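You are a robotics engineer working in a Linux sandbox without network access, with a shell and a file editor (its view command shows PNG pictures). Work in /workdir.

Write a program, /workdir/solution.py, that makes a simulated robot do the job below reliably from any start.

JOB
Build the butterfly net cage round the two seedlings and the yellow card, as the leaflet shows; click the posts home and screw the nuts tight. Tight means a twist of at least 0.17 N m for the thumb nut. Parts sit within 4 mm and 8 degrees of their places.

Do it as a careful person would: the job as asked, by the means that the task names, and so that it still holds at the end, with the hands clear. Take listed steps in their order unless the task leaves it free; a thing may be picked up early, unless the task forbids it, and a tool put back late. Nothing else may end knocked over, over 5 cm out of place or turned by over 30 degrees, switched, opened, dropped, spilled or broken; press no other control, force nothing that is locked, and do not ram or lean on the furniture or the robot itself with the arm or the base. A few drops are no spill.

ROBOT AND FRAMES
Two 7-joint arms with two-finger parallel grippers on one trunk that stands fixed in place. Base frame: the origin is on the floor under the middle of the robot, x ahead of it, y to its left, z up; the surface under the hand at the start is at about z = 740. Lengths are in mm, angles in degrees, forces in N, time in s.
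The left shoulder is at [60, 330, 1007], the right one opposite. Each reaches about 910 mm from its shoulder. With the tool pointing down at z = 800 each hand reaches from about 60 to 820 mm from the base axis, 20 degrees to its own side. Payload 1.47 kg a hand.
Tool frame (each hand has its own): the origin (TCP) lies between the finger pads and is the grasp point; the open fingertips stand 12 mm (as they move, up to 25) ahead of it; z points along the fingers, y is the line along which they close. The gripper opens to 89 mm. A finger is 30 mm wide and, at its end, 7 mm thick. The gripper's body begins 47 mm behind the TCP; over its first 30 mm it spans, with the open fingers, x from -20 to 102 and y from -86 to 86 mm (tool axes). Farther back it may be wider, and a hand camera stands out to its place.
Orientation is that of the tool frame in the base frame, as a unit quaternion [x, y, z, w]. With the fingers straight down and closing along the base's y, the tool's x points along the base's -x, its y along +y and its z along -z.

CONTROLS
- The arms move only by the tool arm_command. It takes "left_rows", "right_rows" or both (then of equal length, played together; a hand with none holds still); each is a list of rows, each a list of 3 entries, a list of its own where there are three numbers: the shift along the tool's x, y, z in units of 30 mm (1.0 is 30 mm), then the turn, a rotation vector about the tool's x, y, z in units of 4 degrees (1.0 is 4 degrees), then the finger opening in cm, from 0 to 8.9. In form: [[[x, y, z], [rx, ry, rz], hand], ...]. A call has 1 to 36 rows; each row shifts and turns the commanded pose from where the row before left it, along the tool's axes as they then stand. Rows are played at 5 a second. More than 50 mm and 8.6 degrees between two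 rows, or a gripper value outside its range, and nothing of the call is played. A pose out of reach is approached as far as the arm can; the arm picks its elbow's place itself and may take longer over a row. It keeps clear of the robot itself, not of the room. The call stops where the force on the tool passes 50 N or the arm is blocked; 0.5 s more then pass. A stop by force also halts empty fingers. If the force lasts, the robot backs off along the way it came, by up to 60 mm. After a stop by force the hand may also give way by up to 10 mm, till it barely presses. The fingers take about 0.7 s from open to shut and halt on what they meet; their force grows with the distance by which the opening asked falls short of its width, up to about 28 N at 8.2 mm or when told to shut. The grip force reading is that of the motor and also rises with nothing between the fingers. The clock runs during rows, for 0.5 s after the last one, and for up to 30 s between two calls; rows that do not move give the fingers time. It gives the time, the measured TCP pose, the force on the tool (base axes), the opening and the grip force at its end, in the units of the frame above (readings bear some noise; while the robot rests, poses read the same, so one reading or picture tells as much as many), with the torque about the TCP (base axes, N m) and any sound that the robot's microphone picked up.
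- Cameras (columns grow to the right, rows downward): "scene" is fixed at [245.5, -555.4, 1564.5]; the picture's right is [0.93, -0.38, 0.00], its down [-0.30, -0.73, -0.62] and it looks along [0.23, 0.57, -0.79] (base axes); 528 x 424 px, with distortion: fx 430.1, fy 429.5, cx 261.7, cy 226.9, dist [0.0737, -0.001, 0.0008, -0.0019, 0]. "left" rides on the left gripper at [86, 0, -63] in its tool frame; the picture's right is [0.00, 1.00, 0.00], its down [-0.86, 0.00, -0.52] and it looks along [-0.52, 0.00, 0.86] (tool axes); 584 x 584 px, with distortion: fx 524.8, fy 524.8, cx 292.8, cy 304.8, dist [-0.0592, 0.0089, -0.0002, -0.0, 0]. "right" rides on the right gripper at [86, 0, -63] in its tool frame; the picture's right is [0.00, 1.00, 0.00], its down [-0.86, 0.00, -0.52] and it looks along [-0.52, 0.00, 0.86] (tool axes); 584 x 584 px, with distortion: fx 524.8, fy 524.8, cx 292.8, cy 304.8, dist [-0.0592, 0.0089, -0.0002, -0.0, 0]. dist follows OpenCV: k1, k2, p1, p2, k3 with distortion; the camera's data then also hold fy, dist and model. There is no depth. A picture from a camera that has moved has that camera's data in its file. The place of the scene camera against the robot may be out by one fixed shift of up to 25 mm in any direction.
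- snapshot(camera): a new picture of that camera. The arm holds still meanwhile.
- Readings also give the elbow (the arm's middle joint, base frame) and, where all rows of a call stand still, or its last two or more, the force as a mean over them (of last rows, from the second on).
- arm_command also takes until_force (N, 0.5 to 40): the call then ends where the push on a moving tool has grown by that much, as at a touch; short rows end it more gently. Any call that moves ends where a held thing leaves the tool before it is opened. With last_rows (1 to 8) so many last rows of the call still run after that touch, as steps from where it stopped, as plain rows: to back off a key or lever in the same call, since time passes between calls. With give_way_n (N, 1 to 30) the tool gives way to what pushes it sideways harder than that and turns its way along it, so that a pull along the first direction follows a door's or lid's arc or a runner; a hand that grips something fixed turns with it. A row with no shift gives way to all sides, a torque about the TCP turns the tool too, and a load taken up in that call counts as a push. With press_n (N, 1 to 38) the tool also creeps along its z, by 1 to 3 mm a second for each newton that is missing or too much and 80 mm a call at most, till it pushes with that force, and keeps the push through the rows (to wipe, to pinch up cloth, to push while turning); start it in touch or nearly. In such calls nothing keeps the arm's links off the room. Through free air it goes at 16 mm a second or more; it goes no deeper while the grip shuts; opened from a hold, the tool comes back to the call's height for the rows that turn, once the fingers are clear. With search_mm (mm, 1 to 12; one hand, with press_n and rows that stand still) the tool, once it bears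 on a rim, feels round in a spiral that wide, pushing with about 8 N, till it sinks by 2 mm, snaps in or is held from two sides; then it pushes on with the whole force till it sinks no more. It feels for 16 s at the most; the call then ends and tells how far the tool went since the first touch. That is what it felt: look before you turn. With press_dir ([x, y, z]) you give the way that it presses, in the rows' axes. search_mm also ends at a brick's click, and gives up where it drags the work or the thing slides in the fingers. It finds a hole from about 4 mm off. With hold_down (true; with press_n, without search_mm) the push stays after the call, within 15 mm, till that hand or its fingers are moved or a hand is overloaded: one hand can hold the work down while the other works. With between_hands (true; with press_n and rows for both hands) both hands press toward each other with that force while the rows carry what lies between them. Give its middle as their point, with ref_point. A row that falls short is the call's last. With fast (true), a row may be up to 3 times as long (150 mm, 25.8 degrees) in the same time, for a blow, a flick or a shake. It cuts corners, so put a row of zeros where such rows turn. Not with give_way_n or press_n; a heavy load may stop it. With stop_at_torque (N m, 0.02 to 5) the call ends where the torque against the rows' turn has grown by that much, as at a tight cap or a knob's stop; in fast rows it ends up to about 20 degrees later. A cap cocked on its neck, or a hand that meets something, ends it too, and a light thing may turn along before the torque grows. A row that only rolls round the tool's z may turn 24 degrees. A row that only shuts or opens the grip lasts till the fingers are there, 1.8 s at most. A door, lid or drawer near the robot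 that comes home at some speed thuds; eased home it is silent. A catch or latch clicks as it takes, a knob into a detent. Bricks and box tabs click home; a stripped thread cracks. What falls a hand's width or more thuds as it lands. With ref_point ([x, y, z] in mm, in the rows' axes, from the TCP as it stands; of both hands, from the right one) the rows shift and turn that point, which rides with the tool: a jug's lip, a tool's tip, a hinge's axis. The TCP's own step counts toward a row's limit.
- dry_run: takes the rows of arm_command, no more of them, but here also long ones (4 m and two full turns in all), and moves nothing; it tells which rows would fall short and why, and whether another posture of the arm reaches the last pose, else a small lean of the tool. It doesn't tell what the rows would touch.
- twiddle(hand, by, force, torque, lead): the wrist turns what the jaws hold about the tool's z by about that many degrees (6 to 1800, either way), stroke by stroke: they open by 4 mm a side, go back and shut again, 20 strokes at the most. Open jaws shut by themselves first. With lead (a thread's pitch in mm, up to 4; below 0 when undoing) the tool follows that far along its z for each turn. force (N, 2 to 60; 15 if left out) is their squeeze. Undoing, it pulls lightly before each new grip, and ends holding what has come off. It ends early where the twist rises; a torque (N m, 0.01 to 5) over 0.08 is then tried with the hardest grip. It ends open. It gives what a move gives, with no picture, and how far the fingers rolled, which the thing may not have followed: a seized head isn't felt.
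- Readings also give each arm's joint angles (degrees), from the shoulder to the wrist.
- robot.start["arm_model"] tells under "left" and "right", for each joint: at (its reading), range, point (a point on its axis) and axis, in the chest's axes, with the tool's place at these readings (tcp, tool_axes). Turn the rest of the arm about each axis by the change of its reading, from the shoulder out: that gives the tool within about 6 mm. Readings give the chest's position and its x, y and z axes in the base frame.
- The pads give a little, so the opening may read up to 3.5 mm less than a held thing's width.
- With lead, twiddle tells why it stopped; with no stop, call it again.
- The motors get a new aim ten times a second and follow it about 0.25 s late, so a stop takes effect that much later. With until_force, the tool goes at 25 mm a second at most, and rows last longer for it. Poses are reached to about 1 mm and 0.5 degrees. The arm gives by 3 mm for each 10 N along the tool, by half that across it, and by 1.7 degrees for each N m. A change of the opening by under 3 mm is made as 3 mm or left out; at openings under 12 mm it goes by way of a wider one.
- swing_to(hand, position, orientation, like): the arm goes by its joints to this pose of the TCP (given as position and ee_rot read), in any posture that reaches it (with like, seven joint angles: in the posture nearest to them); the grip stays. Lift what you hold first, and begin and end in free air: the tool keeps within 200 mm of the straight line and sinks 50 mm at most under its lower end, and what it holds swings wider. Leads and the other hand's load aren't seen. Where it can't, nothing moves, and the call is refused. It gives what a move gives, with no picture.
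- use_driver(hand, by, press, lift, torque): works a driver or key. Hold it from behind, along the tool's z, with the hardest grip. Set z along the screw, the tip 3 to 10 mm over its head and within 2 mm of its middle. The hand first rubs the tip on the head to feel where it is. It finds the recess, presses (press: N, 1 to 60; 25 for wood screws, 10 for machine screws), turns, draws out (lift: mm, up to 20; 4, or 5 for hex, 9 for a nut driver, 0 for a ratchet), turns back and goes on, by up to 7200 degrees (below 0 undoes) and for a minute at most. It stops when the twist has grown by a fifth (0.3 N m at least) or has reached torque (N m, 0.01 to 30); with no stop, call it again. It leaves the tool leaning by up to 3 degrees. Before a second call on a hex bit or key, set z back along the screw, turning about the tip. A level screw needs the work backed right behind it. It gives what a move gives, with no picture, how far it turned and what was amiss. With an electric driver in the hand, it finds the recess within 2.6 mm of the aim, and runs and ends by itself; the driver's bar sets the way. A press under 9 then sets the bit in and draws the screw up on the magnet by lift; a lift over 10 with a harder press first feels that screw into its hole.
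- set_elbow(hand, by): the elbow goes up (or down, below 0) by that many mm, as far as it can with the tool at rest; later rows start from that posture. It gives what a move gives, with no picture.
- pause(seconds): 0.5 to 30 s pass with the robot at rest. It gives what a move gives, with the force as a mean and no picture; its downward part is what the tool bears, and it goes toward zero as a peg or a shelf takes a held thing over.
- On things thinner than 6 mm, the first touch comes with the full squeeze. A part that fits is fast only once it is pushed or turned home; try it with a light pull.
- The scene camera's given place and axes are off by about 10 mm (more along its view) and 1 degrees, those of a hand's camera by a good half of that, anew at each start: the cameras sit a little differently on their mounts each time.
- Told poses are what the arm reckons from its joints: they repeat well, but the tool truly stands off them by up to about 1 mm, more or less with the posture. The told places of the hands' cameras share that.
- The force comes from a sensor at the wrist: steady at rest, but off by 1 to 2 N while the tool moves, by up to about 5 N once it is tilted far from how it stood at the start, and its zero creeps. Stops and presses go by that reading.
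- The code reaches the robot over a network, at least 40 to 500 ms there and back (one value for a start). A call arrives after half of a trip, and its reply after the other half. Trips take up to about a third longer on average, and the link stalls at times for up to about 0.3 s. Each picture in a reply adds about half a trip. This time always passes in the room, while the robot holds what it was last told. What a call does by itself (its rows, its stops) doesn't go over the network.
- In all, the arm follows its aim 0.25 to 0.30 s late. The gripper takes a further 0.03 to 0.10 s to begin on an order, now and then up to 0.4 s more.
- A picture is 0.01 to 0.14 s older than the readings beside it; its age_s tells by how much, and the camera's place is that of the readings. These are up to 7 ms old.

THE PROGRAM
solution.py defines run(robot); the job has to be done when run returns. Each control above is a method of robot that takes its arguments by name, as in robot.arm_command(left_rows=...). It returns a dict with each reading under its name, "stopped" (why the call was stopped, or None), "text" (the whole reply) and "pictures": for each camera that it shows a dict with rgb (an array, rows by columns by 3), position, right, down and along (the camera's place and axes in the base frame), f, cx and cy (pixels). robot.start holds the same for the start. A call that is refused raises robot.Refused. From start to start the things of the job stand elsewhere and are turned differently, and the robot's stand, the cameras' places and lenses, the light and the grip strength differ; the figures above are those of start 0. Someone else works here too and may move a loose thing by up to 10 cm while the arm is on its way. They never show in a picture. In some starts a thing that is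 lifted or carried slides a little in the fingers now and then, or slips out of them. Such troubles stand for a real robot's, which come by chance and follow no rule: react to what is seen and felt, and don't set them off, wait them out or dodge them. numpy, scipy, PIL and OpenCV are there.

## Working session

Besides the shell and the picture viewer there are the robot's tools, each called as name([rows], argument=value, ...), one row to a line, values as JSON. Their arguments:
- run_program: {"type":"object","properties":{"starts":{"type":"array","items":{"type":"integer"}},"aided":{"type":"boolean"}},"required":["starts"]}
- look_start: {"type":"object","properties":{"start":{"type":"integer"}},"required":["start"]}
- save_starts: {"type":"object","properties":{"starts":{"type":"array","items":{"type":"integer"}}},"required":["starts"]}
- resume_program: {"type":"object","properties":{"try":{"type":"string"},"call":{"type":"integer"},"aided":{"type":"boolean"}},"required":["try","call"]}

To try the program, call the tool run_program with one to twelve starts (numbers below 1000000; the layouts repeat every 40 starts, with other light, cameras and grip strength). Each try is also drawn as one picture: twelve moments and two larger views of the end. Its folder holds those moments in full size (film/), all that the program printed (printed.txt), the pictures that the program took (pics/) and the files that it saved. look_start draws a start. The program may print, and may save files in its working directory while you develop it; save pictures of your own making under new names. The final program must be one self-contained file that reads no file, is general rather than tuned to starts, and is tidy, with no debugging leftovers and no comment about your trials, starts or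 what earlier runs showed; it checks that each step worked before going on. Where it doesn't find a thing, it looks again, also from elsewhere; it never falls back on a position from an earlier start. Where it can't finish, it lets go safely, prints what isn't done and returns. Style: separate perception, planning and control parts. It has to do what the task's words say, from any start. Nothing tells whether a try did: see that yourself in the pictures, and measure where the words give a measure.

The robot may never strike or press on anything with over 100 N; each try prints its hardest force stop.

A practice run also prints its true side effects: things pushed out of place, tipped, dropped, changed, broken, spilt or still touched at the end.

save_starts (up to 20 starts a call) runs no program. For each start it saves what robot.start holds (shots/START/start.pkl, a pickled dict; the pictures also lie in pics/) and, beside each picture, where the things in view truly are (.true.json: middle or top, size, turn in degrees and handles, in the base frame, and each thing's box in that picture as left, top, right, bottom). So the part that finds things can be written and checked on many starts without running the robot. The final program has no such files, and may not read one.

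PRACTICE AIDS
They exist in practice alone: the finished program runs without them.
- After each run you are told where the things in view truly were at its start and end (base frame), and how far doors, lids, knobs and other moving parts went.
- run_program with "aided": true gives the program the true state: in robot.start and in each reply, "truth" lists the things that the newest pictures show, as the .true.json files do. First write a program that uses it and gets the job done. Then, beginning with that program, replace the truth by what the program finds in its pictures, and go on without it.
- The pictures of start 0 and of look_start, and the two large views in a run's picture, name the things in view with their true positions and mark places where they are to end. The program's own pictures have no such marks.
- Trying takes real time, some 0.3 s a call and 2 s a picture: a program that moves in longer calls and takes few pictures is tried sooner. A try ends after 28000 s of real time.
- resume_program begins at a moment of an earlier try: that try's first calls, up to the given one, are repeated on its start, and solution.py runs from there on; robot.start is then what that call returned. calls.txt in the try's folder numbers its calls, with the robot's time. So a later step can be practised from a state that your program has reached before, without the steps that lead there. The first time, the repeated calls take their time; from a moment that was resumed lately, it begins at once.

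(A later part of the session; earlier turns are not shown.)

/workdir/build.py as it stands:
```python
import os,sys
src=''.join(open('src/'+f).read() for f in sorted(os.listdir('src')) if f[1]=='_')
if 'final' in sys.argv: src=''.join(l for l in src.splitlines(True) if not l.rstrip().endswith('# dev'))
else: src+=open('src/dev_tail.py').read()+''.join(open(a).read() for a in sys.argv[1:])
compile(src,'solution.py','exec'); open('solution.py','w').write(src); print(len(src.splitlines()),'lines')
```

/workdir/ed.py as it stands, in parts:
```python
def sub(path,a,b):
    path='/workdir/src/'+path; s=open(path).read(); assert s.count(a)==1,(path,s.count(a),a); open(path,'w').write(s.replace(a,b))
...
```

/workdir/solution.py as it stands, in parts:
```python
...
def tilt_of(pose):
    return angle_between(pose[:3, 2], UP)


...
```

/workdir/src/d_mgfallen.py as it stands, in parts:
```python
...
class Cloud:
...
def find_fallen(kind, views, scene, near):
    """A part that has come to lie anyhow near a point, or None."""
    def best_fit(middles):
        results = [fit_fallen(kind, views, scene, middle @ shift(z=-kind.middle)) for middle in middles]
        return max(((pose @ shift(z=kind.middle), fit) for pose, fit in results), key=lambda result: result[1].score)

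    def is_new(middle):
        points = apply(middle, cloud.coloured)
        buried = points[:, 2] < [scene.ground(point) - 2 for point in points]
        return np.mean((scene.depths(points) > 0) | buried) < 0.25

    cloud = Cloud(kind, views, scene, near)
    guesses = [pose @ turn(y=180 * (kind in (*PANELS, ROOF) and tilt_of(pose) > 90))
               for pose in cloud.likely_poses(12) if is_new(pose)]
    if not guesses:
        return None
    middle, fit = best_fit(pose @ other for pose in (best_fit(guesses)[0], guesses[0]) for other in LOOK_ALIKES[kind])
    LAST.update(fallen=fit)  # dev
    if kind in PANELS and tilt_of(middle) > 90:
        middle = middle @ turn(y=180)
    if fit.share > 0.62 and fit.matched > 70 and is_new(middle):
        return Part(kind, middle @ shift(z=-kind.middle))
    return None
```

```bash
cd /workdir && cat src/b_kit.py
```

```text
# ======================================================================================
# The kit: shapes of the parts and of the hand, and the parts' seats on the base
# ======================================================================================

def oblong(length, width, x=0.0, y=0.0):
    return np.array([[1, 1], [-1, 1], [-1, -1], [1, -1]]) * [length / 2, width / 2] + [x, y]


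def circle(diameter, x=0.0, y=0.0, sides=20):
    angles = np.arange(sides) * 2 * np.pi / sides
    return np.column_stack([np.cos(angles), np.sin(angles)]) * diameter / 2 + [x, y]


def level(ring, z):
    return np.column_stack([ring, np.full(len(ring), float(z))])


class Solid:
    """A convex prism or frustum along z. One without a tint is in the way, but hides nothing."""

    def __init__(self, ring, low, high, tint=None, top_ring=None):
        self.tint = tint
        self.bottom, self.top = level(ring, low), level(ring if top_ring is None else top_ring, high)
        self.corners = np.vstack([self.bottom, self.top])
        self.sides = unit(np.cross(np.roll(self.bottom, -1, 0) - self.bottom, self.top - self.bottom))
        self.planes = np.vstack([np.column_stack([self.sides, -np.sum(self.sides * self.bottom, 1)]),
                                 [0, 0, 1, -high], [0, 0, -1, low]])

    def skin(self, spacing):
        """Points all over the surface."""
        def between(first, second):
            count = int(np.ceil(np.linalg.norm(first - second, axis=-1).max() / spacing)) + 1
            return np.linspace(first, second, count).reshape(-1, 3)

        faces = []
        for i in range(len(self.sides)):
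            count = int(np.ceil(max(np.linalg.norm(ring[i - 1] - ring[i])
                                    for ring in (self.bottom, self.top)) / spacing)) + 1
            low, high = (np.linspace(ring[i - 1], ring[i], count) for ring in (self.bottom, self.top))
            faces += [between(low, high), between(low, self.bottom.mean(0) + 0 * low),
                      between(high, self.top.mean(0) + 0 * high)]
        points = np.vstack(faces)
        return points[np.unique(np.round(points / (0.5 * spacing)), axis=0, return_index=True)[1]]


class Shape:
    """Solids, and edge points that can be found in pictures.

    An edge point shows when just one of its two faces looks at the camera. Its tint names the
    mix of colours that is higher on the inner side of the edge.
    """

    def __init__(self, spacing=4.0):
        self.spacing = spacing
        self.solids = []
        self.edges = np.zeros((0, 5, 3))      # point, tangent, outward, first face, second face
        self.tints = np.zeros(0, dtype=object)
        self.owners = np.zeros(0, dtype=int)

    @cached_property
    def box(self):
        corners = np.vstack([solid.corners for solid in self.solids])
        low, high = corners.min(0), corners.max(0)
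        return Solid(oblong(*(high - low)[:2], *(high + low)[:2] / 2), low[2], high[2])

    @cached_property
    def skin(self):
        return np.vstack([solid.skin(3.0 if np.ptp(solid.corners, axis=0).max() < 50 else 7.0)
                          for solid in self.solids])

    def add_edge(self, start, end, outward, tint, faces=(UP, -UP), owner=-1, trim=1.0):
        start, end = np.asarray(start, float), np.asarray(end, float)
        length = np.linalg.norm(end - start)
        count = max(1, int(round(length / self.spacing)))
        trim = min(trim, length / 4)
        tangent = (end - start) / length
        steps = trim + (np.arange(count) + 0.5) / count * (length - 2 * trim)
        rows = [[start + step * tangent, tangent, outward, *faces] for step in steps]
        self.edges = np.concatenate([self.edges, np.array(rows, float)])
        self.tints = np.concatenate([self.tints, [tint] * count])
        self.owners = np.concatenate([self.owners, [owner] * count])

    def add_solid(self, ring, low, high, tint=None, top_ring=None, outline=""):
        """Outline says which of the solid's edges are looked for: sides, top, bottom."""
        solid = Solid(ring, low, high, tint, top_ring)
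        for i, side in enumerate(solid.sides):
            j = (i + 1) % len(solid.sides)
            for name, start, end, other in (("sides", solid.bottom[j], solid.top[j], solid.sides[j]),
                                            ("top", solid.top[i], solid.top[j], UP),
                                            ("bottom", solid.bottom[i], solid.bottom[j], -UP)):
                if name in outline:
                    self.add_edge(start, end, side + other, tint, (side, other), len(self.solids))
        self.solids.append(solid)
        return self

    def add_patch(self, ring, z, tint, trim=1.0):
        """A hole or a spot of another colour on a level face."""
        points = level(ring, z)
        for start, end in zip(points, np.roll(points, -1, 0)):
            self.add_edge(start, end, unit(np.cross(end - start, UP)), tint, trim=trim)
        return self

    def add_cross_edges(self, length, width, z, tint, outward=1, faces=lambda end: (end, -UP)):
        """Short edges across both ends of a sheet, with points enough to count."""
        for x, y in itertools.product((-length / 2, length / 2), np.linspace(-0.25, 0.25, 4) * width):
            end = np.array([np.sign(x), 0, 0])
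            self.add_edge((x, y - 0.1, z), (x, y + 0.1, z), outward * end - 0.2 * UP, tint, faces(end))
        return self

    def add_strip(self, length, width, z, tint):
        """The narrow top of a sheet."""
        self.add_cross_edges(length, width, z, tint, faces=lambda end: (UP, -UP))
        return self.add_patch(oblong(length, width), z, tint)


ALL_EDGES = "sides top bottom"
CORNERS = [(x, y) for x in (-95.0, 95.0) for y in (-60.0, 60.0)]
BASE_HEIGHT, BOARD_HEIGHT = 18.0, 10.0
SINK = 13.0                       # depth of the slot and the recesses
PEG, POST_BODY, STUD = 11.5, 100.0, 15.5
CARD_HEIGHT, POT_HEIGHT, PANEL_HEIGHT, ROOF_PLATE, KNOB_TOP, NUT_HEIGHT = 78.0, 47.0, 99.0, 4.0, 25.0, 15.0


def base_shape():
    """Origin in the middle of the top face, x along the long side. Parts have theirs at the foot."""
    shape = Shape(4.0).add_solid(oblong(230, 160), -BASE_HEIGHT, 0, "dark")
    top = level(oblong(230, 160), 0)
    for start, end in zip(top, np.roll(top, -1, 0)):
        side = unit(np.cross(end - start, UP))
        shape.add_edge(start, end, side, "wood", (UP, side), 0, trim=10)
        shape.add_edge(start, end, side, "light", (UP, 0.15 * UP - side), 0, trim=10)
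    shape.spacing = 3.0
    for x, y in CORNERS:
        shape.add_patch(oblong(14.4, 14.4, x, y), 0, "dark")
    for x in (-47, 47):
        shape.add_patch(circle(40.7, x, sides=36), 0, "dark")
    return shape.add_patch(oblong(3.9, 46), 0, "dark")


def card_shape(held=False):
    shape = Shape(3.0).add_solid(oblong(45, 3), 4.8, CARD_HEIGHT, "yellow", outline="sides")
    shape.add_solid(oblong(37, 3), 0, 4.8, "yellow", oblong(45, 3)).add_cross_edges(45, 3, 4.8, "yellow")
    if held:
        return shape.add_cross_edges(45, 3, CARD_HEIGHT, "white")
    return shape.add_strip(45, 3, CARD_HEIGHT, "bright")


def whole_card_shape():
    shape = Shape(3.0).add_solid(oblong(45, 3), 4.8, CARD_HEIGHT, "yellow", outline="sides top")
    return shape.add_solid(oblong(38, 3), 0, 4.8, "yellow", oblong(45, 3), "sides bottom")


def seedling_shape():
    shape = Shape(3.0)
    shape.add_solid(circle(34, sides=36), 0, POT_HEIGHT - 4, "clay", circle(48, sides=36), "sides bottom")
    shape.add_solid(circle(51, sides=36), POT_HEIGHT - 4, POT_HEIGHT, "clay", outline="top bottom")
    return shape.add_solid(circle(30, sides=12), 60, 88, None, circle(58, sides=12))


def post_shape():
    shape = Shape(3.0).add_solid(oblong(13.6, 13.6), 0, PEG, "green", outline="sides bottom")
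    shape.add_solid(oblong(11, 11), PEG, PEG + POST_BODY, "green")
    for x, y in oblong(13.8, 13.8):
        shape.add_solid(oblong(8.2, 8.2, x, y), PEG, PEG + POST_BODY, "green", outline=ALL_EDGES)
    return shape.add_solid(circle(6, sides=12), PEG + POST_BODY, PEG + POST_BODY + STUD, "dark")


def panel_shape(length):
    shape = Shape(4.0).add_solid(oblong(length, 4), 0, PANEL_HEIGHT - 8, "white")
    shape.add_solid(oblong(length, 4), PANEL_HEIGHT - 8, PANEL_HEIGHT, "white", oblong(length - 5, 4))
    return shape.add_strip(length - 5, 4, PANEL_HEIGHT, "white")


def held_panel_shape(length):
    """A panel as the hand that holds it sees it: edge on, with the seams of its frame."""
    shape = Shape(4.0).add_solid(oblong(length, 4), 4, PANEL_HEIGHT - 8, "white", outline="sides")
    shape.add_solid(oblong(length, 4), PANEL_HEIGHT - 8, PANEL_HEIGHT, "white", oblong(length - 5, 4), "sides")
    shape.add_patch(oblong(length - 5, 4), PANEL_HEIGHT, "white").add_cross_edges(length, 4, 4, "white")
    for outward in (1, -1):
        shape.add_cross_edges(length - 22.2 + 0.4 * outward, 4, PANEL_HEIGHT, "dark", outward, lambda end: (UP, -UP))
    return shape


def whole_panel_shape(length):
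    """A panel's frame, inside and out."""
    shape = Shape(5.0)
    for low in (0, PANEL_HEIGHT - 13):
        shape.add_solid(oblong(length - 2, 4), low, low + 13, "pale", outline="top bottom")
    for x in (-1, 1):
        shape.add_solid(oblong(11, 4, x * (length - 11) / 2), 6, PANEL_HEIGHT - 6, "pale", outline="sides")
    return shape


def roof_shape():
    shape = Shape(5.0).add_solid(oblong(218, 148), 0, ROOF_PLATE, "white")
    shape.add_patch(oblong(218, 148), ROOF_PLATE, "white", trim=8)
    for x in (-45.9, 45.9):
        shape.add_patch(oblong(73.3, 95.4, x), ROOF_PLATE, "dark")
    for x, y in CORNERS:
        shape.add_patch(circle(7.5, x, y, sides=10), ROOF_PLATE, "dark")
    return shape.add_solid(circle(24.6), KNOB_TOP - 12, KNOB_TOP, "green", outline="sides top")


def nut_shape():
    shape = Shape(2.0).add_solid(circle(14.6), 0, 4, "dark", outline="sides bottom")
    shape.add_solid(circle(24.3, sides=30), 4, NUT_HEIGHT, "dark", outline=ALL_EDGES)
    for z in (0, NUT_HEIGHT):
        shape.add_patch(circle(6.3, sides=12), z, "dark")
    return shape


def block(ring, low, high):
    return Shape().add_solid(ring, low, high, "dark")


@dataclass(frozen=True, eq=False)
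class Look:
    """How a part that stands or lies in some way looks from above."""
    mark: str                   # the colour that gives it away,
    outline: np.ndarray         # the area that has this colour
    height: float               # and that area's height over the ground
    period: float               # the least turn that leaves the outline the same; 0 if round
    poses: tuple                # the part's possible poses, from the ground under the outline
    hole: np.ndarray = None


@dataclass(frozen=True, eq=False)
class Kind:
    name: str
    shape: Shape
    period: float               # the least turn about its axis that leaves it the same; 0 if round
    middle: float               # the height of its middle
    looks: tuple
    holder: Shape = None        # what it stands in before it is used
    held_shape: Shape = None    # its shape from close by, if more of it shows then
    whole_shape: Shape = None   # its shape from any side, if it may come to lie anyhow


def tumbled(middle, height, tilts):
    """Poses of a part that is tilted in any direction, with its middle at a height."""
    return tuple(shift(z=height) @ turn(z=yaw) @ turn(y=tilt) @ shift(z=-middle)
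                 for tilt in tilts for yaw in range(0, 360, 30 if 0 < tilt < 180 else 360))


def panel_kind(name, length):
    look = Look("white", oblong(length - 5, 4), PANEL_HEIGHT, 180, (shift(),))
    return Kind(name, panel_shape(length), 180, PANEL_HEIGHT / 2, (look,), block(oblong(length + 8, 12), 0, 22),
                held_panel_shape(length), whole_panel_shape(length))


BASE = Kind("base", base_shape(), 180, 0, (Look("wood", oblong(230, 160), BASE_HEIGHT, 180, (shift(z=BASE_HEIGHT),)),))
CARD = Kind("yellow card", card_shape(), 180, 39,
            (Look("yellow", oblong(45, 4), 55, 180, (shift(),)),), block(oblong(53, 11), 0, 22),
            card_shape(held=True), whole_card_shape())
SEEDLING = Kind("seedling", seedling_shape(), 0, 26, (
    Look("clay", circle(52), POT_HEIGHT, 0, (shift(),), circle(44)),
    Look("clay", np.array([[23, 25], [-23, 17], [-23, -17], [23, -25]]), 22, 360,
         (shift(2, 0, 21) @ turn(y=80) @ shift(z=-26),))))
POST = Kind("corner post", post_shape(), 90, 62, (Look("green", oblong(22, 22), PEG + POST_BODY, 90, (shift(z=1),)),),
            block(oblong(25, 25), -1, 15), whole_shape=post_shape())
PANELS = SHORT_PANEL, LONG_PANEL = panel_kind("short panel", 108), panel_kind("long panel", 178)
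SHEETS = (CARD, *PANELS)
ROOF = Kind("roof", roof_shape(), 180, 2,
            (Look("white", oblong(218, 148), 12, 180, (shift(z=8), shift()), oblong(165, 95)),),
            block(oblong(12, 174, 68), -8, 0).add_solid(oblong(12, 174, -68), -8, 0, "dark"), whole_shape=roof_shape())
NUT = Kind("thumb nut", nut_shape(), 0, 9,
           (Look("grey", circle(23), 11, 0, (shift(), *tumbled(9, 10, (25, 55, 90, 135, 180)))),))

LEAFLET = [                     # what goes where on the base, in the order of the leaflet's steps
    (CARD, [shift(z=-SINK) @ turn(z=90)]),
    (SEEDLING, [shift(x, 0, -SINK) for x in (-47, 47)]),
    (POST, [shift(x, y, -PEG) for x, y in CORNERS]),
    (SHORT_PANEL, [shift(x) @ turn(z=90) for x in (-95, 95)]),
    (LONG_PANEL, [shift(0, y) for y in (-60, 60)]),
    (ROOF, [shift(z=POST_BODY)]),
    (NUT, [shift(x, y, POST_BODY + ROOF_PLATE) for x, y in CORNERS]),
]


def tip_depth(opening):
    """How far the fingertips stand ahead of the TCP."""
    return np.sqrt(55.0 ** 2 - (opening / 2 - 9) ** 2) - 29.6


@lru_cache(maxsize=None)
def hand_shape(opening):
    """The hand in the tool's frame, at an opening in whole mm."""
    shape, tip = Shape(), tip_depth(opening)
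    for side in (1, -1):
        def across(length, inner, outer):
            return oblong(length, outer - inner, 0, side * (opening + inner + outer) / 2)

        shape.add_solid(across(32, 0, 7), tip - 4, tip, "dark", across(26, 0, 7))
        shape.add_solid(across(32, 0, 7), tip - 48, tip - 4, "dark")
        shape.add_solid(across(15, 7, 15), tip - 48, tip - 9, "dark")
        shape.add_solid(across(36, 0, 43), tip - 72, tip - 42, "dark", across(32, 0, 20))
    shape.add_solid(oblong(36, 86 + opening), -77, -47)
    shape.add_solid(oblong(70, 94), -220, -47)
    shape.add_solid(oblong(70, 60, 68), -100, -47)
    return shape.add_solid(oblong(24, 60, -42), -125, -78)


def finger_outline(opening):
    """The edges of half-open fingers that the hand's own camera sees."""
    shape = Shape(1.0)
    for side in (1, -1):
        def point(x, y, z):
            return x, side * (opening / 2 + y), tip_depth(opening) + z

        shape.add_edge(point(15.45, 2, -2.2), point(15.45, 6.6, -2.2), UP, "dark", trim=0.5)
        shape.add_edge(point(15.95, 6.91, -6.66), point(15.95, 6.91, -17.66), (0, side, 0), "dark")
        shape.add_edge(point(5.5, 10.9, -9.31), point(5.5, 13.1, -9.31), UP, "dark", trim=0.5)
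        shape.add_edge(point(7.23, 14.13, -14.66), point(7.23, 14.13, -32.66), (0, side, 0), "dark")
    return shape
```

```bash
cd /workdir && cat src/e_plan.py
```

```text
# ======================================================================================
# Planning
# ======================================================================================

SHOULDERS = {"left": np.array([60.0, 330.0, 1007.3]), "right": np.array([60.0, -330.0, 1007.3])}
FULL_STRETCH = 643.0            # from shoulder to wrist, with a little to spare
FOLDED = 215.0                  # the least room between a wrist and a shoulder
WRIST_TURN = 112.0              # either way from the middle of its range
CLEARANCES = {9: 0.0, 5: 0.5, 2: 2.0, 0: 4.0}       # room beside the hand, and the cost of having no more
WRIST_BULK = np.vstack([level(circle(230), z) for z in (-210, -260, -310)])       # where the wrist may stand out to
NEAR, FAR = 8, 24               # room kept on the way, close to its ends and elsewhere


def wrist_of(tool):
    return place_of(tool) - 247 * tool[:3, 2]


def wrist_room(tool):
    return min(np.linalg.norm(wrist_of(tool) - shoulder) for shoulder in SHOULDERS.values())


def stretch(side, tool):
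    """How far the arm has to stretch for a pose of its tool."""
    span = wrist_of(tool) - SHOULDERS[side]
    along = span @ tool[:3, 2]
    return np.hypot(along, np.sqrt(max(span @ span - along ** 2, 0)) - 76)


def easy_yaw(side, point):
    """The tool's yaw at which the wrist is in the middle of its range."""
    return heading(point - SHOULDERS[side]) + 180


def winding(side, tool):
    return wrapped(yaw_and_swing(tool)[0] - easy_yaw(side, place_of(tool)))


def in_reach(side, tool):
    return stretch(side, tool) <= FULL_STRETCH and wrist_room(tool) >= FOLDED and abs(winding(side, tool)) <= WRIST_TURN


class Heights:
    """How high things stand at each place. What is above them can go straight up and down."""

    def __init__(self, chart):
        self.charts = {margin: cv2.dilate(chart, disc(margin)) for margin in (*CLEARANCES, NEAR, FAR)}

    @classmethod
    def of(cls, scene, without=None):
        chart = blank_map(scene.board_height - BOARD_HEIGHT)
        solids = [apply(pose, solid.corners) for shape, pose in scene.things(without) for solid in shape.solids]
        for corners in sorted([scene.board, *solids], key=lambda points: points[:, 2].max()):
            paint(chart, corners, corners[:, 2].max())
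        unseen = int(cells(scene.board.max(0) + 35)[0])
        chart[:, unseen:] = scene.board_height + 250
        return cls(chart)

    def under(self, points, margin):
        """The greatest height within a margin of each point."""
        columns, rows = np.clip(np.rint(cells(points)).astype(int), 0, np.array(MAP_SIZE) - 1).T
        return self.charts[margin][rows, columns]

    def lack(self, points, margin):
        """How far points have to rise to be above everything within a margin of them."""
        return float(np.max(self.under(points, margin) - points[:, 2]))


def blend(side, start, goal, count):
    """Poses along a straight line, with the wrist turning the way that its range allows."""
    ends = [[*place_of(pose), easy_yaw(side, place_of(pose)) + winding(side, pose), *yaw_and_swing(pose)[1]]
            for pose in (start, goal)]
    return [shift(*row[:3]) @ turn(*row[4:]) @ attitude(row[3]) for row in np.linspace(*ends, count + 1)]


def route(side, start, goal, outline, heights, slack=0.0):
    """A way over everything for points on the tool: straight up, then across to above the goal.

    Across, it runs higher by the slack, and bends to where the arm can reach.
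    """
    swivel = abs(winding(side, goal) - winding(side, start)) + np.linalg.norm(turn_of(inverse(start) @ goal))
    poses = blend(side, start, goal, int(max(distance(start, goal) / 25, swivel / 8)) + 1)
    for _ in range(3):
        needs = []
        for pose in poses:
            points = apply(pose, outline)
            away = min(np.abs(points - apply(end, outline))[:, :2].max() for end in (start, goal))
            lack = heights.lack(points, NEAR) + 10 if away < 40 else heights.lack(points, FAR) + 22
            needs.append(pose[2, 3] + lack + slack)
        needs[0], needs[-1] = max(needs[0], start[2, 3]), max(needs[-1], goal[2, 3])
        levels = np.minimum(np.maximum.accumulate(needs), np.maximum.accumulate(needs[::-1])[::-1])
        for pose, z in zip(poses, levels):
            pose[2, 3] = z
            inward = unit(SHOULDERS[side][:2] - pose[:2, 3])
            pose[:2, 3] += inward * max(0, stretch(side, pose) - FULL_STRETCH) * 1.1
            pose[0, 3] += max(0, FOLDED - 15 - wrist_room(pose))
    return [shift(z=max(0.0, heights.lack(apply(start, outline), NEAR) + 10)) @ start, *poses]


def viewpoints(side, eye, target, away, heights, like=None):
    """Tool poses whose camera looks at a target from so far away; the nearest to like come first."""
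    yaw = easy_yaw(side, target)
    like = attitude(yaw, -31) if like is None else like - shift(*place_of(like)) + np.eye(4)
    attitudes = [like] + [attitude(yaw + by, lean) for by in range(-90, 91, 15) for lean in (0, -15, -31, -45, -60)]
    for pose in sorted(attitudes, key=lambda pose: np.linalg.norm(turn_of(inverse(like) @ pose))):
        tool = shift(*(target - apply(pose @ eye.mount, [0, 0, away]))) @ pose
        sight = apply(tool @ eye.mount, np.linspace([0, 0, 0], [0, 0, away - 75], 40))
        if (in_reach(side, tool) and heights.lack(apply(tool, hand_shape(89).skin), NEAR) < -10
                and heights.lack(sight, 2) < 0):
            yield tool


@dataclass(frozen=True)
class Handling:
    width: float                # of the part between the pads
    squeeze: float              # the opening that is asked to hold it
    wide: float                 # the opening on the way in and out
    height: float               # of the gripped point on the part
    pads: tuple                 # which point of the pads comes there: x, and how far behind the tips
    leans: tuple                # of the tool, about the line along which it closes
    step: float                 # between the directions from which the part can be gripped
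    entry: float                # how far over its seat it starts to go in
    push: float                 # the force that sets it down
    inside: float               # how far over its seat it is surely in
    offsets: tuple = (0,)       # of the gripped point along the part, towards the camera
    drop: float = 0.0           # how far over its seat it may be let go
    aside: float = 0.0          # how far beside its seat it is held to be looked at
    pokes: tuple = ()           # offsets at which it is tried, if sliding over the rim would swing it
    floor: float = -np.inf      # the lowest height on the part that the fingers may come to
    across: float = 0.0         # the turn about the part's axis of the line along which the fingers close
    scoop: float = 0.0          # how much steeper than a lying sheet the tool comes, with one finger under its edge
    seats: bool = True          # whether a part that is held so can be put into its seat

    @property
    def depth(self):
        """How deep the part goes between the fingers, and so how far it could slide down in them."""
        return self.pads[0][1]

    @property
    def openings(self):
        """The usual opening and a narrow one for tight places, with their costs."""
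        return {self.wide: 0.0} if self.scoop else {self.wide: 0.0, max(self.width + 8, 12): 1.2}


SMALL_LEANS = (0, -8, -15, -22, -30, 8, 15, 22, 30)
ALL_LEANS = (*SMALL_LEANS, -38, -45, -52, -60, 38, 45, 52, 60)
ANY_LEANS = (*ALL_LEANS, *range(-135, -74, 15), *range(75, 136, 15))
PANEL_PADS = ((0, 36), (0, 28), (0, 20))
PANEL_POKES = ((0, 0), (2.5, 0), (-2.5, 0), (0, 1.5), (0, -1.5), (5, 0), (-5, 0), (8, 0), (-8, 0))
POST_POKES = tuple(sorted(itertools.product(np.arange(-2.8, 3, 1.4), repeat=2), key=np.linalg.norm)[:21])
HANDLING = {
    CARD: Handling(3, 0, 18, CARD_HEIGHT, ((0, 42), (0, 30), (0, 18), (20, 18), (-20, 18)), SMALL_LEANS, 180,
                   SINK, 4, 8, aside=14),
    SEEDLING: Handling(50, 46, 70, POT_HEIGHT - 2, ((0, 18), (0, 11)), ALL_LEANS, 15, SINK, 4, 6),
    POST: Handling(22, 0, 42, PEG + POST_BODY, ((0, 52),), (0, -8, -15, -22, 8, 15), 90, PEG, 6, 6,
                   aside=14, pokes=POST_POKES),
    SHORT_PANEL: Handling(4, 0, 18, PANEL_HEIGHT, PANEL_PADS, ALL_LEANS, 180, POST_BODY, 6, 10,
                          (0, -15, 15), 25, pokes=PANEL_POKES),
    LONG_PANEL: Handling(4, 0, 18, PANEL_HEIGHT, PANEL_PADS, ALL_LEANS, 180, POST_BODY, 6, 10,
                         (18, 40, -20, -40, -58), 25, pokes=PANEL_POKES),
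    ROOF: Handling(25, 0, 45, KNOB_TOP, ((0, 18), (0, 15), (0, 13)), (0, -8, -15, -22, 8, 15), 15, STUD, 5, 6,
                   floor=ROOF_PLATE + 2.5),
    NUT: Handling(25, 0, 40, 9.5, ((0, 6.5), (7, 5), (-7, 5), (0, 4), (10.5, 4), (-10.5, 4)), ANY_LEANS, 18,
                  STUD - ROOF_PLATE, 5, 6, aside=14),
}


def sheet_grips(kind, length):
    """Ways to take a fallen sheet by its faces: at its top or at a side, in line with it or scooping."""
    def opening(depth, scoop):
        return max(18, round(7 + (depth * np.sin(np.radians(scoop)) + 6) / np.cos(np.radians(scoop))))

    top = replace(HANDLING[kind], leans=(0, -20, 20, -40, 40),
                  offsets=tuple(np.array([0, 1, -1, 2, -2]) * (length / 2 - 2) / 2))
    sides = [replace(top, height=top.height - below, offsets=(end * length / 2,),
                     leans=(-45 * end, -60 * end, -75 * end)) for end in (1, -1) for below in (4, 16, 28, 40)]
    return [replace(how, pads=((0, depth),), scoop=scoop, wide=opening(depth, scoop))
            for how in (top, *sides) for depth in (26, 18, 13) for scoop in (0, 15, 30, 45)]


def pinches(how, heights, depths, slants):
    """Ways to take a lying part from above with the fingertips, or with their corners where the tool slants."""
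    return [replace(how, height=height, leans=(slant - 90, slant + 90), pads=((13 * int(np.sign(slant)), depth),),
                    seats=False) for depth in depths for height in heights for slant in slants]


RIGHTING = {                    # how parts are taken that have fallen
    CARD: sheet_grips(CARD, 45) + pinches(replace(HANDLING[CARD], width=45, squeeze=43.5, wide=60, aside=0, across=90),
                                          (39, 25, 53, 12, 66), (1.3,), (0, 20, -20, 40, -40)),
    SEEDLING: [replace(HANDLING[SEEDLING], seats=False),
               *pinches(replace(HANDLING[SEEDLING], step=360), (POT_HEIGHT - 2,), (7, 3), (0, -20, 20))],
    POST: [HANDLING[POST],
           *(replace(HANDLING[POST], height=height, pads=((7, 7), (-7, 7), (7, 5), (-7, 5)),
                     leans=(-45, 45, -38, 38, -52, 52, -60, 60), seats=False) for height in (75, 95, 55)),
           *pinches(HANDLING[POST], (62, 85, 40, 100, 25), (6,), (0, 25, -25))],
    SHORT_PANEL: sheet_grips(SHORT_PANEL, 108),
    LONG_PANEL: sheet_grips(LONG_PANEL, 178),
    ROOF: [HANDLING[ROOF]],
    NUT: [replace(HANDLING[NUT], pads=(*HANDLING[NUT].pads, (0, 2), (0, 0.5)), seats=False)],
}
HALFWAY = {                     # poses over the ground from which they can be stood up
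    SEEDLING: [shift(z=1) @ turn(z=yaw) @ SEEDLING.looks[1].poses[0] for yaw in (120, -120, 180, 60)],
    POST: [shift(z=11) @ turn(x=by) @ shift(z=-62) for by in (90, -90)],
    NUT: [shift(z=12.2) @ turn(y=90) @ shift(z=-9.5) @ turn(z=by) for by in (0, 180)],
}


def is_upright(part):
    return tilt_of(part.pose) < 8


def handlings(part):
    return [HANDLING[part.kind]] if is_upright(part) else RIGHTING[part.kind]


@lru_cache(maxsize=None)
def grasp_styles(how):
    """Ways to hold a part: a cost and the tool's pose in the part's frame, camera towards +x."""
    styles = []
    for lean, (x, depth), (number, offset) in itertools.product(how.leans, how.pads, enumerate(how.offsets)):
        pad = shift(x, 0, tip_depth(how.width) - depth)
        style = turn(z=how.across) @ shift(offset, 0, how.height) @ attitude(180, lean) @ inverse(pad)
        if apply(style, hand_shape(how.width).skin)[:, 2].min() >= how.floor:
            cost = abs(lean) * (0.04 if lean > 0 else 0.03) + 0.12 * (how.depth - depth) + 0.3 * number
            styles.append((cost + 0.3 * max(0, abs(x) - 7) + 1.5 * max(0, 4 - depth), style))
    return styles


@dataclass(order=True)
class Station:
    """What it takes to work at a pose."""
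    cost: float
    lack: float                 # how far above the pose the hand has to stay
    opening: float


def is_askew(tool):
    """Whether the fingers close along a sloping line, and so have to come to a part lengthwise, not from above."""
    return abs(tool[2, 1]) > 0.14


def station(side, tool, heights, openings, load, drop=0.0):
    """The easiest way to work at a pose, or None."""
    if tool[2, 2] > -0.25 or not in_reach(side, tool):
        return None
    wrist_is_near = heights.lack(apply(tool, WRIST_BULK), NEAR) > 0
    if wrist_is_near and tool[2, 2] > -0.45:
        return None
    options = []
    for opening, cost in openings.items():
        if not options or min(options).cost > cost:
            hand = apply(tool, hand_shape(opening).skin)
            if is_askew(tool):
                hand = np.vstack([hand - back * tool[:3, 2] for back in (0, 15, 30, 50)])
            lacks = {margin: max(0.0, heights.lack(hand, margin) + 1.5) for margin in CLEARANCES}
            options += [Station(cost + CLEARANCES[margin] + 0.06 * lack, lack, opening)
                        for margin, lack in lacks.items() if lack <= drop]
    if not options:
        return None
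    rise = max(heights.lack(hand, NEAR), heights.lack(apply(tool, load), NEAR)) + 10
    best, reach = min(options), stretch(side, shift(z=rise) @ tool)
    best.cost += 0.04 * max(0, reach - 615) + 0.01 * max(0, FOLDED + 70 - wrist_room(tool))
    best.cost += 0.6 * (winding(side, tool) / WRIST_TURN) ** 2 + 2.5 * wrist_is_near
    return best if reach <= FULL_STRETCH else None


def is_close(first, second):
    return distance(first, second) < 45 and np.linalg.norm(turn_of(inverse(first) @ second)) < 10


@dataclass
class Move:
    """A way to take a part to a target."""
    cost: float
    side: str
    part: Part
    how: Handling
    start: np.ndarray           # the tool's pose in the part's frame as the fingers close,
    grasp: np.ndarray           # and once the part is lifted
    target: np.ndarray          # the part's pose on the base
    drop: float
    opening: float              # of the fingers on the way in and out

    @property
    def pick(self):
        return self.part.pose @ self.start

    def starts_like(self, other):
        return self.side == other.side and self.part is other.part and is_close(self.pick, other.pick)

    def is_like(self, other):
        return self.starts_like(other) and is_close(self.target @ self.grasp, other.target @ other.grasp)


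def rocks(part):
    """Turns and small tilts that a grip may give a part, or that leave it the same, with their costs."""
    if part.kind in PANELS and not is_upright(part):
        return [(0, turned_about(part.kind.middle * UP, (0, by, 0), shift())) for by in (0, 180)]
    return [(0.4 * abs(by), turn(x=by)) for by in ((0, 3, -3) if part.kind is LONG_PANEL else (0,))]


def scooping(tool, how):
    """The step from a grip in line with a sheet to a steeper one that has the lower finger just under its edge."""
    way, edge = np.sign(tool[2, 1] * how.scoop), (tip_depth(how.width) - how.depth) * UP
    return turned_about(edge, (way * how.scoop, 0, 0), shift(y=way * (how.wide / 2 - 5)))


def picks(side, part, how, style, heights):
    """The station, start and grasp of each direction from which a part can be taken in a style."""
    load = apply(inverse(style), part.kind.shape.skin)
    all_round = part.kind.period or abs(wrapped(tilt_of(part.pose), 180)) < 8
    for yaw, (cost, rock) in itertools.product(np.arange(0, 360, how.step if all_round else 180), rocks(part)):
        start = rock @ turn(z=yaw) @ style
        start = start @ scooping(part.pose @ start, how)
        if first := station(side, part.pose @ start, heights, how.openings, load):
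            shallow = max(0, HANDLING[part.kind].depth - how.depth) if part.kind in SHEETS else 0
            first.cost += cost + 0.03 * how.scoop + 0.1 * shallow
            yield first, start, turn(z=yaw) @ style if part.kind.period else style


def moves(scene, part, target, drop, hows):
    """All ways to take a part to a target on the base with one of some handlings, the best first."""
    kind, heights, found, stations = part.kind, Heights.of(scene, part), [], {}
    for how, side in itertools.product(hows, SHOULDERS):
        targets = [target @ turn(z=yaw) if kind.period else turned_about(place_of(target), yaw * UP, target)
                   for yaw in np.arange(0, 360, kind.period or how.step)]
        for cost, style in grasp_styles(how):
            for (first, start, grasp), turned in itertools.product(picks(side, part, how, style, heights), targets):
                key = side, how.wide, np.int32(np.round(100 * turned @ grasp)).tobytes()
                if key not in stations:
                    load = apply(inverse(grasp), kind.shape.skin)
                    stations[key] = station(side, scene.base @ turned @ grasp, heights, how.openings, load, drop)
                if last := stations[key]:
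                    outward = unit(place_of(target)[:2]) @ (turned @ grasp)[:2, 0]
                    found.append(Move(cost + first.cost + last.cost - 0.3 * outward, side, part, how, start, grasp,
                                      turned, last.lack, min(first.opening, last.opening)))
    return sorted(found, key=lambda move: move.cost)


def moves_to_seat(scene, parts, seat):
    """All ways to take one of some parts straight to a seat, the best first."""
    found = []
    for part in parts:
        hows = [how for how in handlings(part) if how.seats]
        found += moves(scene, part, seat, HANDLING[part.kind].drop, hows)
    return sorted(found, key=lambda move: move.cost)


def can_be_picked(scene, part):
    heights = Heights.of(scene, part)
    return any(first.cost < 1.5 for side in SHOULDERS for how in handlings(part) for _, style in grasp_styles(how)
               for first, _, _ in picks(side, part, how, style, heights))


def stays_handy(scene, nut):
    """Whether a nut can still be taken once the roof is on, even if the cage has shifted towards it."""
    towards = 15 * unit((nut.middle - place_of(scene.base)) * [1, 1, 0])
    later = Scene(shift(*towards) @ scene.base, scene.board, scene.holders,
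                  [part for part in scene.loose if part.kind is NUT],
                  [(kind, seat) for kind, seats in LEAFLET if kind is not NUT for seat in seats])
    return is_upright(nut) and can_be_picked(later, nut)


def free_spots(scene, part):
    """Upright poses on the board with room all round, those that both arms reach best first."""
    taken = blank_map()
    for shape, pose in scene.things(part):
        paint(taken, apply(pose, shape.box.corners), 1)
    room = cv2.distanceTransform(np.uint8(taken == 0), cv2.DIST_L2, 3) * CELL
    spots = []
    for x, y, _ in grid(460, 460, 0, 20) + scene.board.mean(0):
        spot = shift(x, y, scene.board_height)
        if inside(scene.board, (x, y)) > 32 and sample(room, cells((x, y))) > 45:
            reach = max(stretch(side, spot @ shift(z=30) @ TOOL_DOWN) for side in SHOULDERS)
            spots.append((max(reach, 560) - 2 * min(sample(room, cells((x, y))), 75), spot))
    return [spot for _, spot in sorted(spots, key=lambda entry: entry[0])]


def overhangs(scene):
    """Poses of the card flat on the base, with its top beyond an edge."""
    return [scene.base @ turn(z=yaw) @ shift(half + 27, along, 1.5) @ turn(y=90) @ turn(z=90) @ shift(z=-CARD_HEIGHT)
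            for yaw, half, spread in ((0, 115, 30), (90, 80, 60), (180, 115, 30), (270, 80, 60))
            for along in (0, spread, -spread)]


def interim_places(scene, part, is_good):
    """Lists of poses in which a part would be easier to take, the best list first.

    A sheet goes into an empty holder, anything else on a free spot. Where that cannot be done in
    one go, the card is laid where it can be scooped up, and other parts are laid in the open.
    """
    def good(poses):
        return (pose for pose in poses if is_good(scene.without(part), Part(part.kind, pose)))

    if part.kind in SHEETS:
        yield good(pose for shape, pose in scene.holders if shape is part.kind.holder
                   and all(other is part or distance(pose, other.pose) > 8 for other in scene.loose))
        yield good(overhangs(scene) if part.kind is CARD else [])
        return
    spots, heights = [], Heights.of(scene, part)
    for spot in free_spots(scene, part):
        if len(spots) < 12 and all(distance(spot, other) > 45 for other in spots):
            spots.append(spot)
    yield good(spots)
    for posture in HALFWAY.get(part.kind, []):
        yield (spot @ posture for spot in good(spots)
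               if heights.lack(apply(spot @ posture, part.kind.shape.skin), NEAR) < 1)


def interim_moves(scene, part, is_good):
    """Ways to put a part in a place for which is_good holds, or halfway there; the best first."""
    for places in interim_places(scene, part, is_good):
        lists = (moves(scene, part, inverse(scene.base) @ place, 11 if part.kind is NUT else 1,
                       [how for how in handlings(part) if not how.across or tilt_of(place) > 45]) for place in places)
        yield from sorted(itertools.chain(*itertools.islice(filter(None, lists), 3)), key=lambda move: move.cost)


def upper_face(part):
    """The one of a part's axes that points most nearly up."""
    axis = part.pose[:3, np.argmax(abs(part.pose[2, :3]))]
    return axis * np.sign(axis[2])


def slid(part, offset, heights):
    """The pose of a part after it is slid by an offset, or None if it would run into something or tip."""
    skin = part.kind.shape.skin
    pose = shift(*offset) @ turned_about(part.middle, swing_between(upper_face(part), UP), part.pose)
    points, levels = apply(pose, skin), apply(part.pose, skin)[:, 2]
    if (heights.under(points, 5).max() > (levels.max() - 1 if part.kind in SHEETS else levels.min() + 3)
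            or any(heights.under(points - back * offset, 0).max() > levels.max() - 1 for back in (0.3, 0.6))):
        return None
    under = heights.under(points, 0)
    borne = cv2.convexHull(np.float32(points[under > under.max() - 1, :2]))[:, 0]
    return shift(z=under.max() - points[:, 2].min()) @ pose if inside(borne, part.middle + offset) > 6 else None


def drags(scene, part, is_good):
    """Ways to slide a lying part with shut fingers until is_good holds: the arm, its first pose and the offset."""
    face = upper_face(part)
    thickness = np.ptp(apply(part.pose, part.kind.shape.skin) @ face)
    if face[2] < 0.8 or thickness > 26 or part.kind is ROOF:
        return
    heights, hand = Heights.of(scene, part), hand_shape(0).skin
    for offset in (offset for length in (25, 40, 60, 85, 110) for offset in level(circle(2 * length, sides=16), 0)):
        end = slid(part, offset, heights)
        if end is None or not is_good(scene.without(part), Part(part.kind, end)):
            continue
        rise = max(0, apply(end, part.kind.middle * UP)[2] - part.middle[2])
        for lean, by, side in itertools.product((0, -20, 20, -40), (0, -45, 45, -90, 90), SHOULDERS):
            tool = attitude(easy_yaw(side, part.middle) + by, lean)
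            tip = apply(tool, [13 * np.sign(lean), 0, tip_depth(0)])
            tool = shift(*(part.middle + thickness / 2 * UP - tip)) @ tool
            way = [tool, *(shift(*(offset * k + rise * UP)) @ tool for k in (0.33, 0.67, 1))]
            if all(in_reach(side, pose) and heights.lack(apply(pose, hand), 5) < -1 for pose in way):
                yield side, tool, offset
                break


def is_at(part, target):
    """Whether a part sits at a target already."""
    off, middle = inverse(target) @ part.pose, part.kind.middle * UP
    skew = wrapped(heading(off[:3, 0]), part.kind.period) if part.kind.period else 0
    return np.linalg.norm(apply(off, middle) - middle) < 3 and tilt_of(off) < 8 and abs(skew) < 4


def stroke_plans(scene, seat):
    """Ways to turn a nut: the arm, the grasp at the start of a stroke and its angle; best first."""
    how, found = HANDLING[NUT], []
    heights = Heights.of(replace(scene, built=[entry for entry in scene.built if distance(entry[1], seat) > 15]))
    for side, (cost, style) in itertools.product(SHOULDERS, grasp_styles(how)):
        grasps = [turn(z=yaw) @ style for yaw in np.arange(0, -360, -how.step)]
        stations = [station(side, scene.base @ seat @ grasp, heights, how.openings, np.zeros((1, 3)))
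                    for grasp in grasps]
        for first, count in itertools.product(range(len(grasps)), (2, 4, 6, 8)):
            run = (stations * 2)[first:first + count + 1]
            if all(entry and entry.opening == how.wide for entry in run):
                found.append((cost + max(run).cost + 6 / count, side, grasps[first], count * how.step))
    return [entry[1:] for entry in sorted(found, key=lambda entry: entry[0])]
```

```bash
cd /workdir && sed -n 298,405p src/g_job.py; cat src/c_0scene.py
```

```text
        """Note the held part's pose in the tool's frame, or None for an empty hand."""
        self.held, arm, skin = held, self.arm, self.move.part.kind.shape.skin
        arm.load, arm.slack = (np.zeros((0, 3)), 0) if held is None else (apply(held, skin), self.move.how.depth)

    def reach_down(self, arm, goal, careful):
        """Take open fingers down to a pose, the last mm of the way by feel."""
        if is_askew(goal):
            above = goal @ shift(z=-careful)
            self.bench.go_over(arm, above)
        else:
            self.bench.go_over(arm, goal)
            above = shift(z=min(arm.pose[2, 3] - goal[2, 3], careful)) @ goal
        arm.follow([above])
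        arm.settle(above, 0.8)
        if arm.feel_to(goal, 5, 5.0) and distance(arm.pose, goal) > 2:
            raise Mishap("the hand met something on its way to a part")

    def confirm(self, move):
        """Look at a move's part from close by; returns the move as it is then to be made."""
        part, before = move.part, move.part.pose
        note("take", part.kind.name, move.side, round(move.cost, 1), place_of(move.pick), yaw_and_swing(move.pick), *([] if is_upright(part) else [(move.how.height, move.how.depth, move.how.scoop, move.how.width, tilt_of(move.target))]))  # dev
        self.bench.examine(part, self.bench.arms[move.side], move.pick)
        if angle_between(before[:3, 2], part.pose[:3, 2]) < 12:
            hows = [how for how in handlings(part) if (how.seats, how.across) == (move.how.seats, move.how.across)]
            found = moves(self.scene, part, move.target, max(move.how.drop, move.drop + 1), hows)
            move = self.choose([other for other in found if other.side == move.side and other.cost < move.cost + 1.5])
            if move:
                return move
        raise Moved(f"a {part.kind.name} has to be taken in another way")

    def take(self, move):
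        self.move = move = self.confirm(move)
        arm, part, how = self.arm, move.part, move.how
        arm.set_fingers(move.opening)
        self.reach_down(arm, move.pick, how.depth + 25)
        arm.settle(move.pick, 0.6)
        arm.set_fingers(how.squeeze)
        note("gripped", arm.opening, arm.reading("force"), place_of(arm.pose) - place_of(move.pick), arm.reading("joint angles").round())  # dev
        if how.scoop:
            self.lift_sheet()
        self.check_hold()
        self.hold(inverse(move.grasp))
        self.pushed = False
        self.scene.loose.remove(part)

    def lift_sheet(self):
        """Raise a scooped sheet by its edge, so that it swings into line with the fingers."""
        arm, skin = self.arm, self.move.part.kind.shape.skin
        lowest = apply(arm.pose @ inverse(self.move.grasp), skin)[:, 2].min()
        rise = apply(self.move.part.pose, skin)[:, 2].min() - lowest + 5
        arm.play(arm.steps_to(line(arm.pose, shift(z=rise) @ arm.pose, 5.0)), rest=2)
        note("scooped", rise, arm.opening)  # dev

    def goal(self):
        """The tool's pose at which the held part is at its target."""
        return self.scene.base @ self.move.target @ inverse(self.held)

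    def height_left(self):
        return self.arm.pose[2, 3] - self.goal()[2, 3]

    def hover(self, entry):
        """Bring the held part over its target and see how it sits in the fingers; returns the view."""
        arm, kind = self.arm, self.move.part.kind
        aside = -unit(self.goal()[:2, 0]) * self.move.how.aside
        self.bench.go_over(arm, shift(*aside, entry + 15) @ self.goal())
        arm.play([], rest=2)
        self.check_hold()
        view = arm.look()
        held, fit = fit_held(kind, view, self.held, arm.slack, self.pushed)
        note("held", fit, place_of(self.move.grasp @ held), turn_of(self.move.grasp @ held), arm.opening)  # dev
        keep(view, "hover", self.scene, kind, self.held, self.move.target)  # dev
        if fit.share > 0.5:
            self.hold(held)
        return view

    def aim(self, entry):
        """Hover over a seat, and make sure of where the cage stands."""
        kind, view = self.move.part.kind, self.hover(entry)
        if kind is not ROOF and not self.bench.locate_cage(view, [(kind.shape, view.tool @ self.held)]):
            self.bench.find_cage(self.arm)
            view = self.hover(entry)
            self.bench.locate_cage(view, [(kind.shape, view.tool @ self.held)])

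    def come_down_to(self, height, force):
        """Bring the held part down from where it hovers to a height over its target, unless it bears before."""
        arm, start = self.arm, shift(z=height) @ self.goal()
        above = [shift(z=z) @ start for z in np.arange(self.height_left() - height, 0, -4)]
        arm.follow([next((pose for pose in above if in_reach(arm.side, pose)), start)])
        if not arm.feel_to(start, force, 5.0) or distance(arm.pose, start) < 3:
            arm.settle(start)

    def sink(self, step):
        """Go on straight down until the held part bears, or is low enough to be let go."""
        lowest = shift(z=(self.move.drop or -3) - self.height_left()) @ self.arm.pose
        self.arm.feel_to(lowest, self.move.how.push, step)
        note("lowered", self.height_left(), self.arm.reading("force"), place_of(self.arm.pose) - place_of(self.goal()))  # dev

    def plug_in(self, entry):
        """Lower the held part, and feel round for the way in if it lands on a rim."""
        how, drop = self.move.how, self.move.drop
        self.come_down_to(entry + 3, how.push)
        self.arm.feel_to(shift(z=drop or -3) @ self.goal(), how.push, 2.0)
        note("lowered", self.height_left(), self.arm.reading("force"), place_of(self.arm.pose) - place_of(self.goal()))  # dev
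        if self.height_left() > drop + how.inside:
            self.arm.press(8, rows=2, search_mm=4)
            note("searched", self.height_left(), place_of(self.arm.pose) - place_of(self.goal()))  # dev
            if self.height_left() > drop + how.inside / 2 and self.move.part.kind is not NUT:
                self.sink(3.0)


# ======================================================================================
# The scene: what is known of the things on the table
# ======================================================================================

CELL, MAP_CORNER, MAP_SIZE = 2.0, np.array([100.0, -750.0]), (460, 760)     # maps are seen from above


def cells(points):
    """Column and row of points on a map."""
    return (np.asarray(points)[..., :2] - MAP_CORNER) / CELL


def blank_map(value=0.0):
    return np.full(MAP_SIZE[::-1], value, np.float32)


def paint(chart, points, value):
    cv2.fillConvexPoly(chart, cv2.convexHull(np.int32(np.round(cells(points) * 16))), float(value), shift=4)


def inside(corners, point):
    """How far inside an outline a point lies, seen from above."""
    return cv2.pointPolygonTest(np.float32(corners[:, :2]), (float(point[0]), float(point[1])), True)


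def disc(radius):
    size = 2 * int(round(radius / CELL)) + 1
    return cv2.getStructuringElement(cv2.MORPH_ELLIPSE, (size, size))


@dataclass(eq=False)
class Part:
    kind: Kind
    pose: np.ndarray

    @property
    def middle(self):
        return apply(self.pose, [0, 0, self.kind.middle])


@dataclass
class Scene:
    base: np.ndarray
    board: np.ndarray = None                        # the corners of its top
    holders: list = field(default_factory=list)     # (shape, pose)
    loose: list = field(default_factory=list)       # parts that are still to be used
    built: list = field(default_factory=list)       # (kind, seat on the base)

    @property
    def board_height(self):
        return self.board[0, 2]

    def cage_top(self):
        """The corners of the level on the cage that a part can lie on."""
        if any(kind is ROOF for kind, _ in self.built):
            return apply(self.base, level(oblong(218, 148), POST_BODY + ROOF_PLATE))
        return apply(self.base, level(oblong(230, 160), 0))

    def ground(self, point):
        if inside(self.cage_top(), point) > 0:
            return self.cage_top()[0, 2]
        return self.board_height - (BOARD_HEIGHT if inside(self.board, point) < 0 else 0)

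    def cage(self):
        return [(BASE.shape, self.base)] + [(kind.shape, self.base @ seat) for kind, seat in self.built]

    def around_cage(self, without=None):
        return self.holders + [(part.kind.shape, part.pose) for part in self.loose if part is not without]

    def things(self, without=None):
        return self.cage() + self.around_cage(without)

    def without(self, part):
        return replace(self, loose=[other for other in self.loose if other is not part])

    def depths(self, points):
        """How deep points lie in known parts."""
        depths = np.full(len(points), -np.inf)
        for shape, pose in replace(self, holders=[]).things()[1:]:
            local = apply(inverse(pose), points)
            for planes in (solid.planes for solid in shape.solids if solid.tint):
                depths = np.maximum(depths, -np.max(local @ planes[:, :3].T + planes[:, 3], 1))
        return depths

    def free_levels(self, margin):
        """The heights at which parts may lie, each with a map of where: round the cage and on it."""
        around, on_cage = blank_map(), blank_map()
        paint(around, self.board, 1)
        around = cv2.dilate(around, disc(margin))
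        paint(on_cage, self.cage_top(), 1)
        for chart, height in ((around, self.board_height), (on_cage, self.cage_top()[0, 2])):
            for shape, pose in replace(self, holders=[]).things():
                for corners in (apply(pose, solid.corners) for solid in shape.solids if solid.tint):
                    if chart is around or corners[:, 2].max() > height + 9:
                        paint(chart, corners, 0)
            yield height, chart
```

```bash
cd /workdir && cat ed.py && python3 - <<'E'
from ed import sub
sub('d_mgfallen.py','''    """A part that has come to lie anyhow near a point, or None."""
''','''    """A part that has come to lie anyhow near a point, or None. One that seems to be on its head is upright."""
''')
sub('d_mgfallen.py','''    if fit.share > 0.62 and fit.matched > 70 and is_new(middle):''','''    if fit.share > 0.62 and fit.matched > 70 and is_new(middle) and tilt_of(middle) < 172:''')
E
cp -r src src_bak10; python3 build.py x_short.py x_short2.py && python3 -c "import ast;ast.parse(open('solution.py').read())" && tail -12 solution.py
```

```text
def sub(path,a,b):
    path='/workdir/src/'+path; s=open(path).read(); assert s.count(a)==1,(path,s.count(a),a); open(path,'w').write(s.replace(a,b))
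def cut(path,a,b,new):
    path='/workdir/src/'+path; s=open(path).read(); i=s.index(a); j=s.index(b,i) if b else len(s); open(path,'w').write(s[:i]+new+s[j:])
2614 lines
    except Exception:
        note(traceback.format_exc()); print(traceback.format_exc()[-700:])
    pickle.dump(DEV['kept'], open('kept.pkl', 'wb'))

LEAFLET = LEAFLET[:2]
Builder.retighten = lambda self: None

_close = close_up_pose
def close_up_pose(part, views, scene, guesses, within=10):
    pose, fit = _close(part, views, scene, guesses, within)
    if part.kind is CARD: fit.matched = 0       # exercises find_again
    return pose, fit
```

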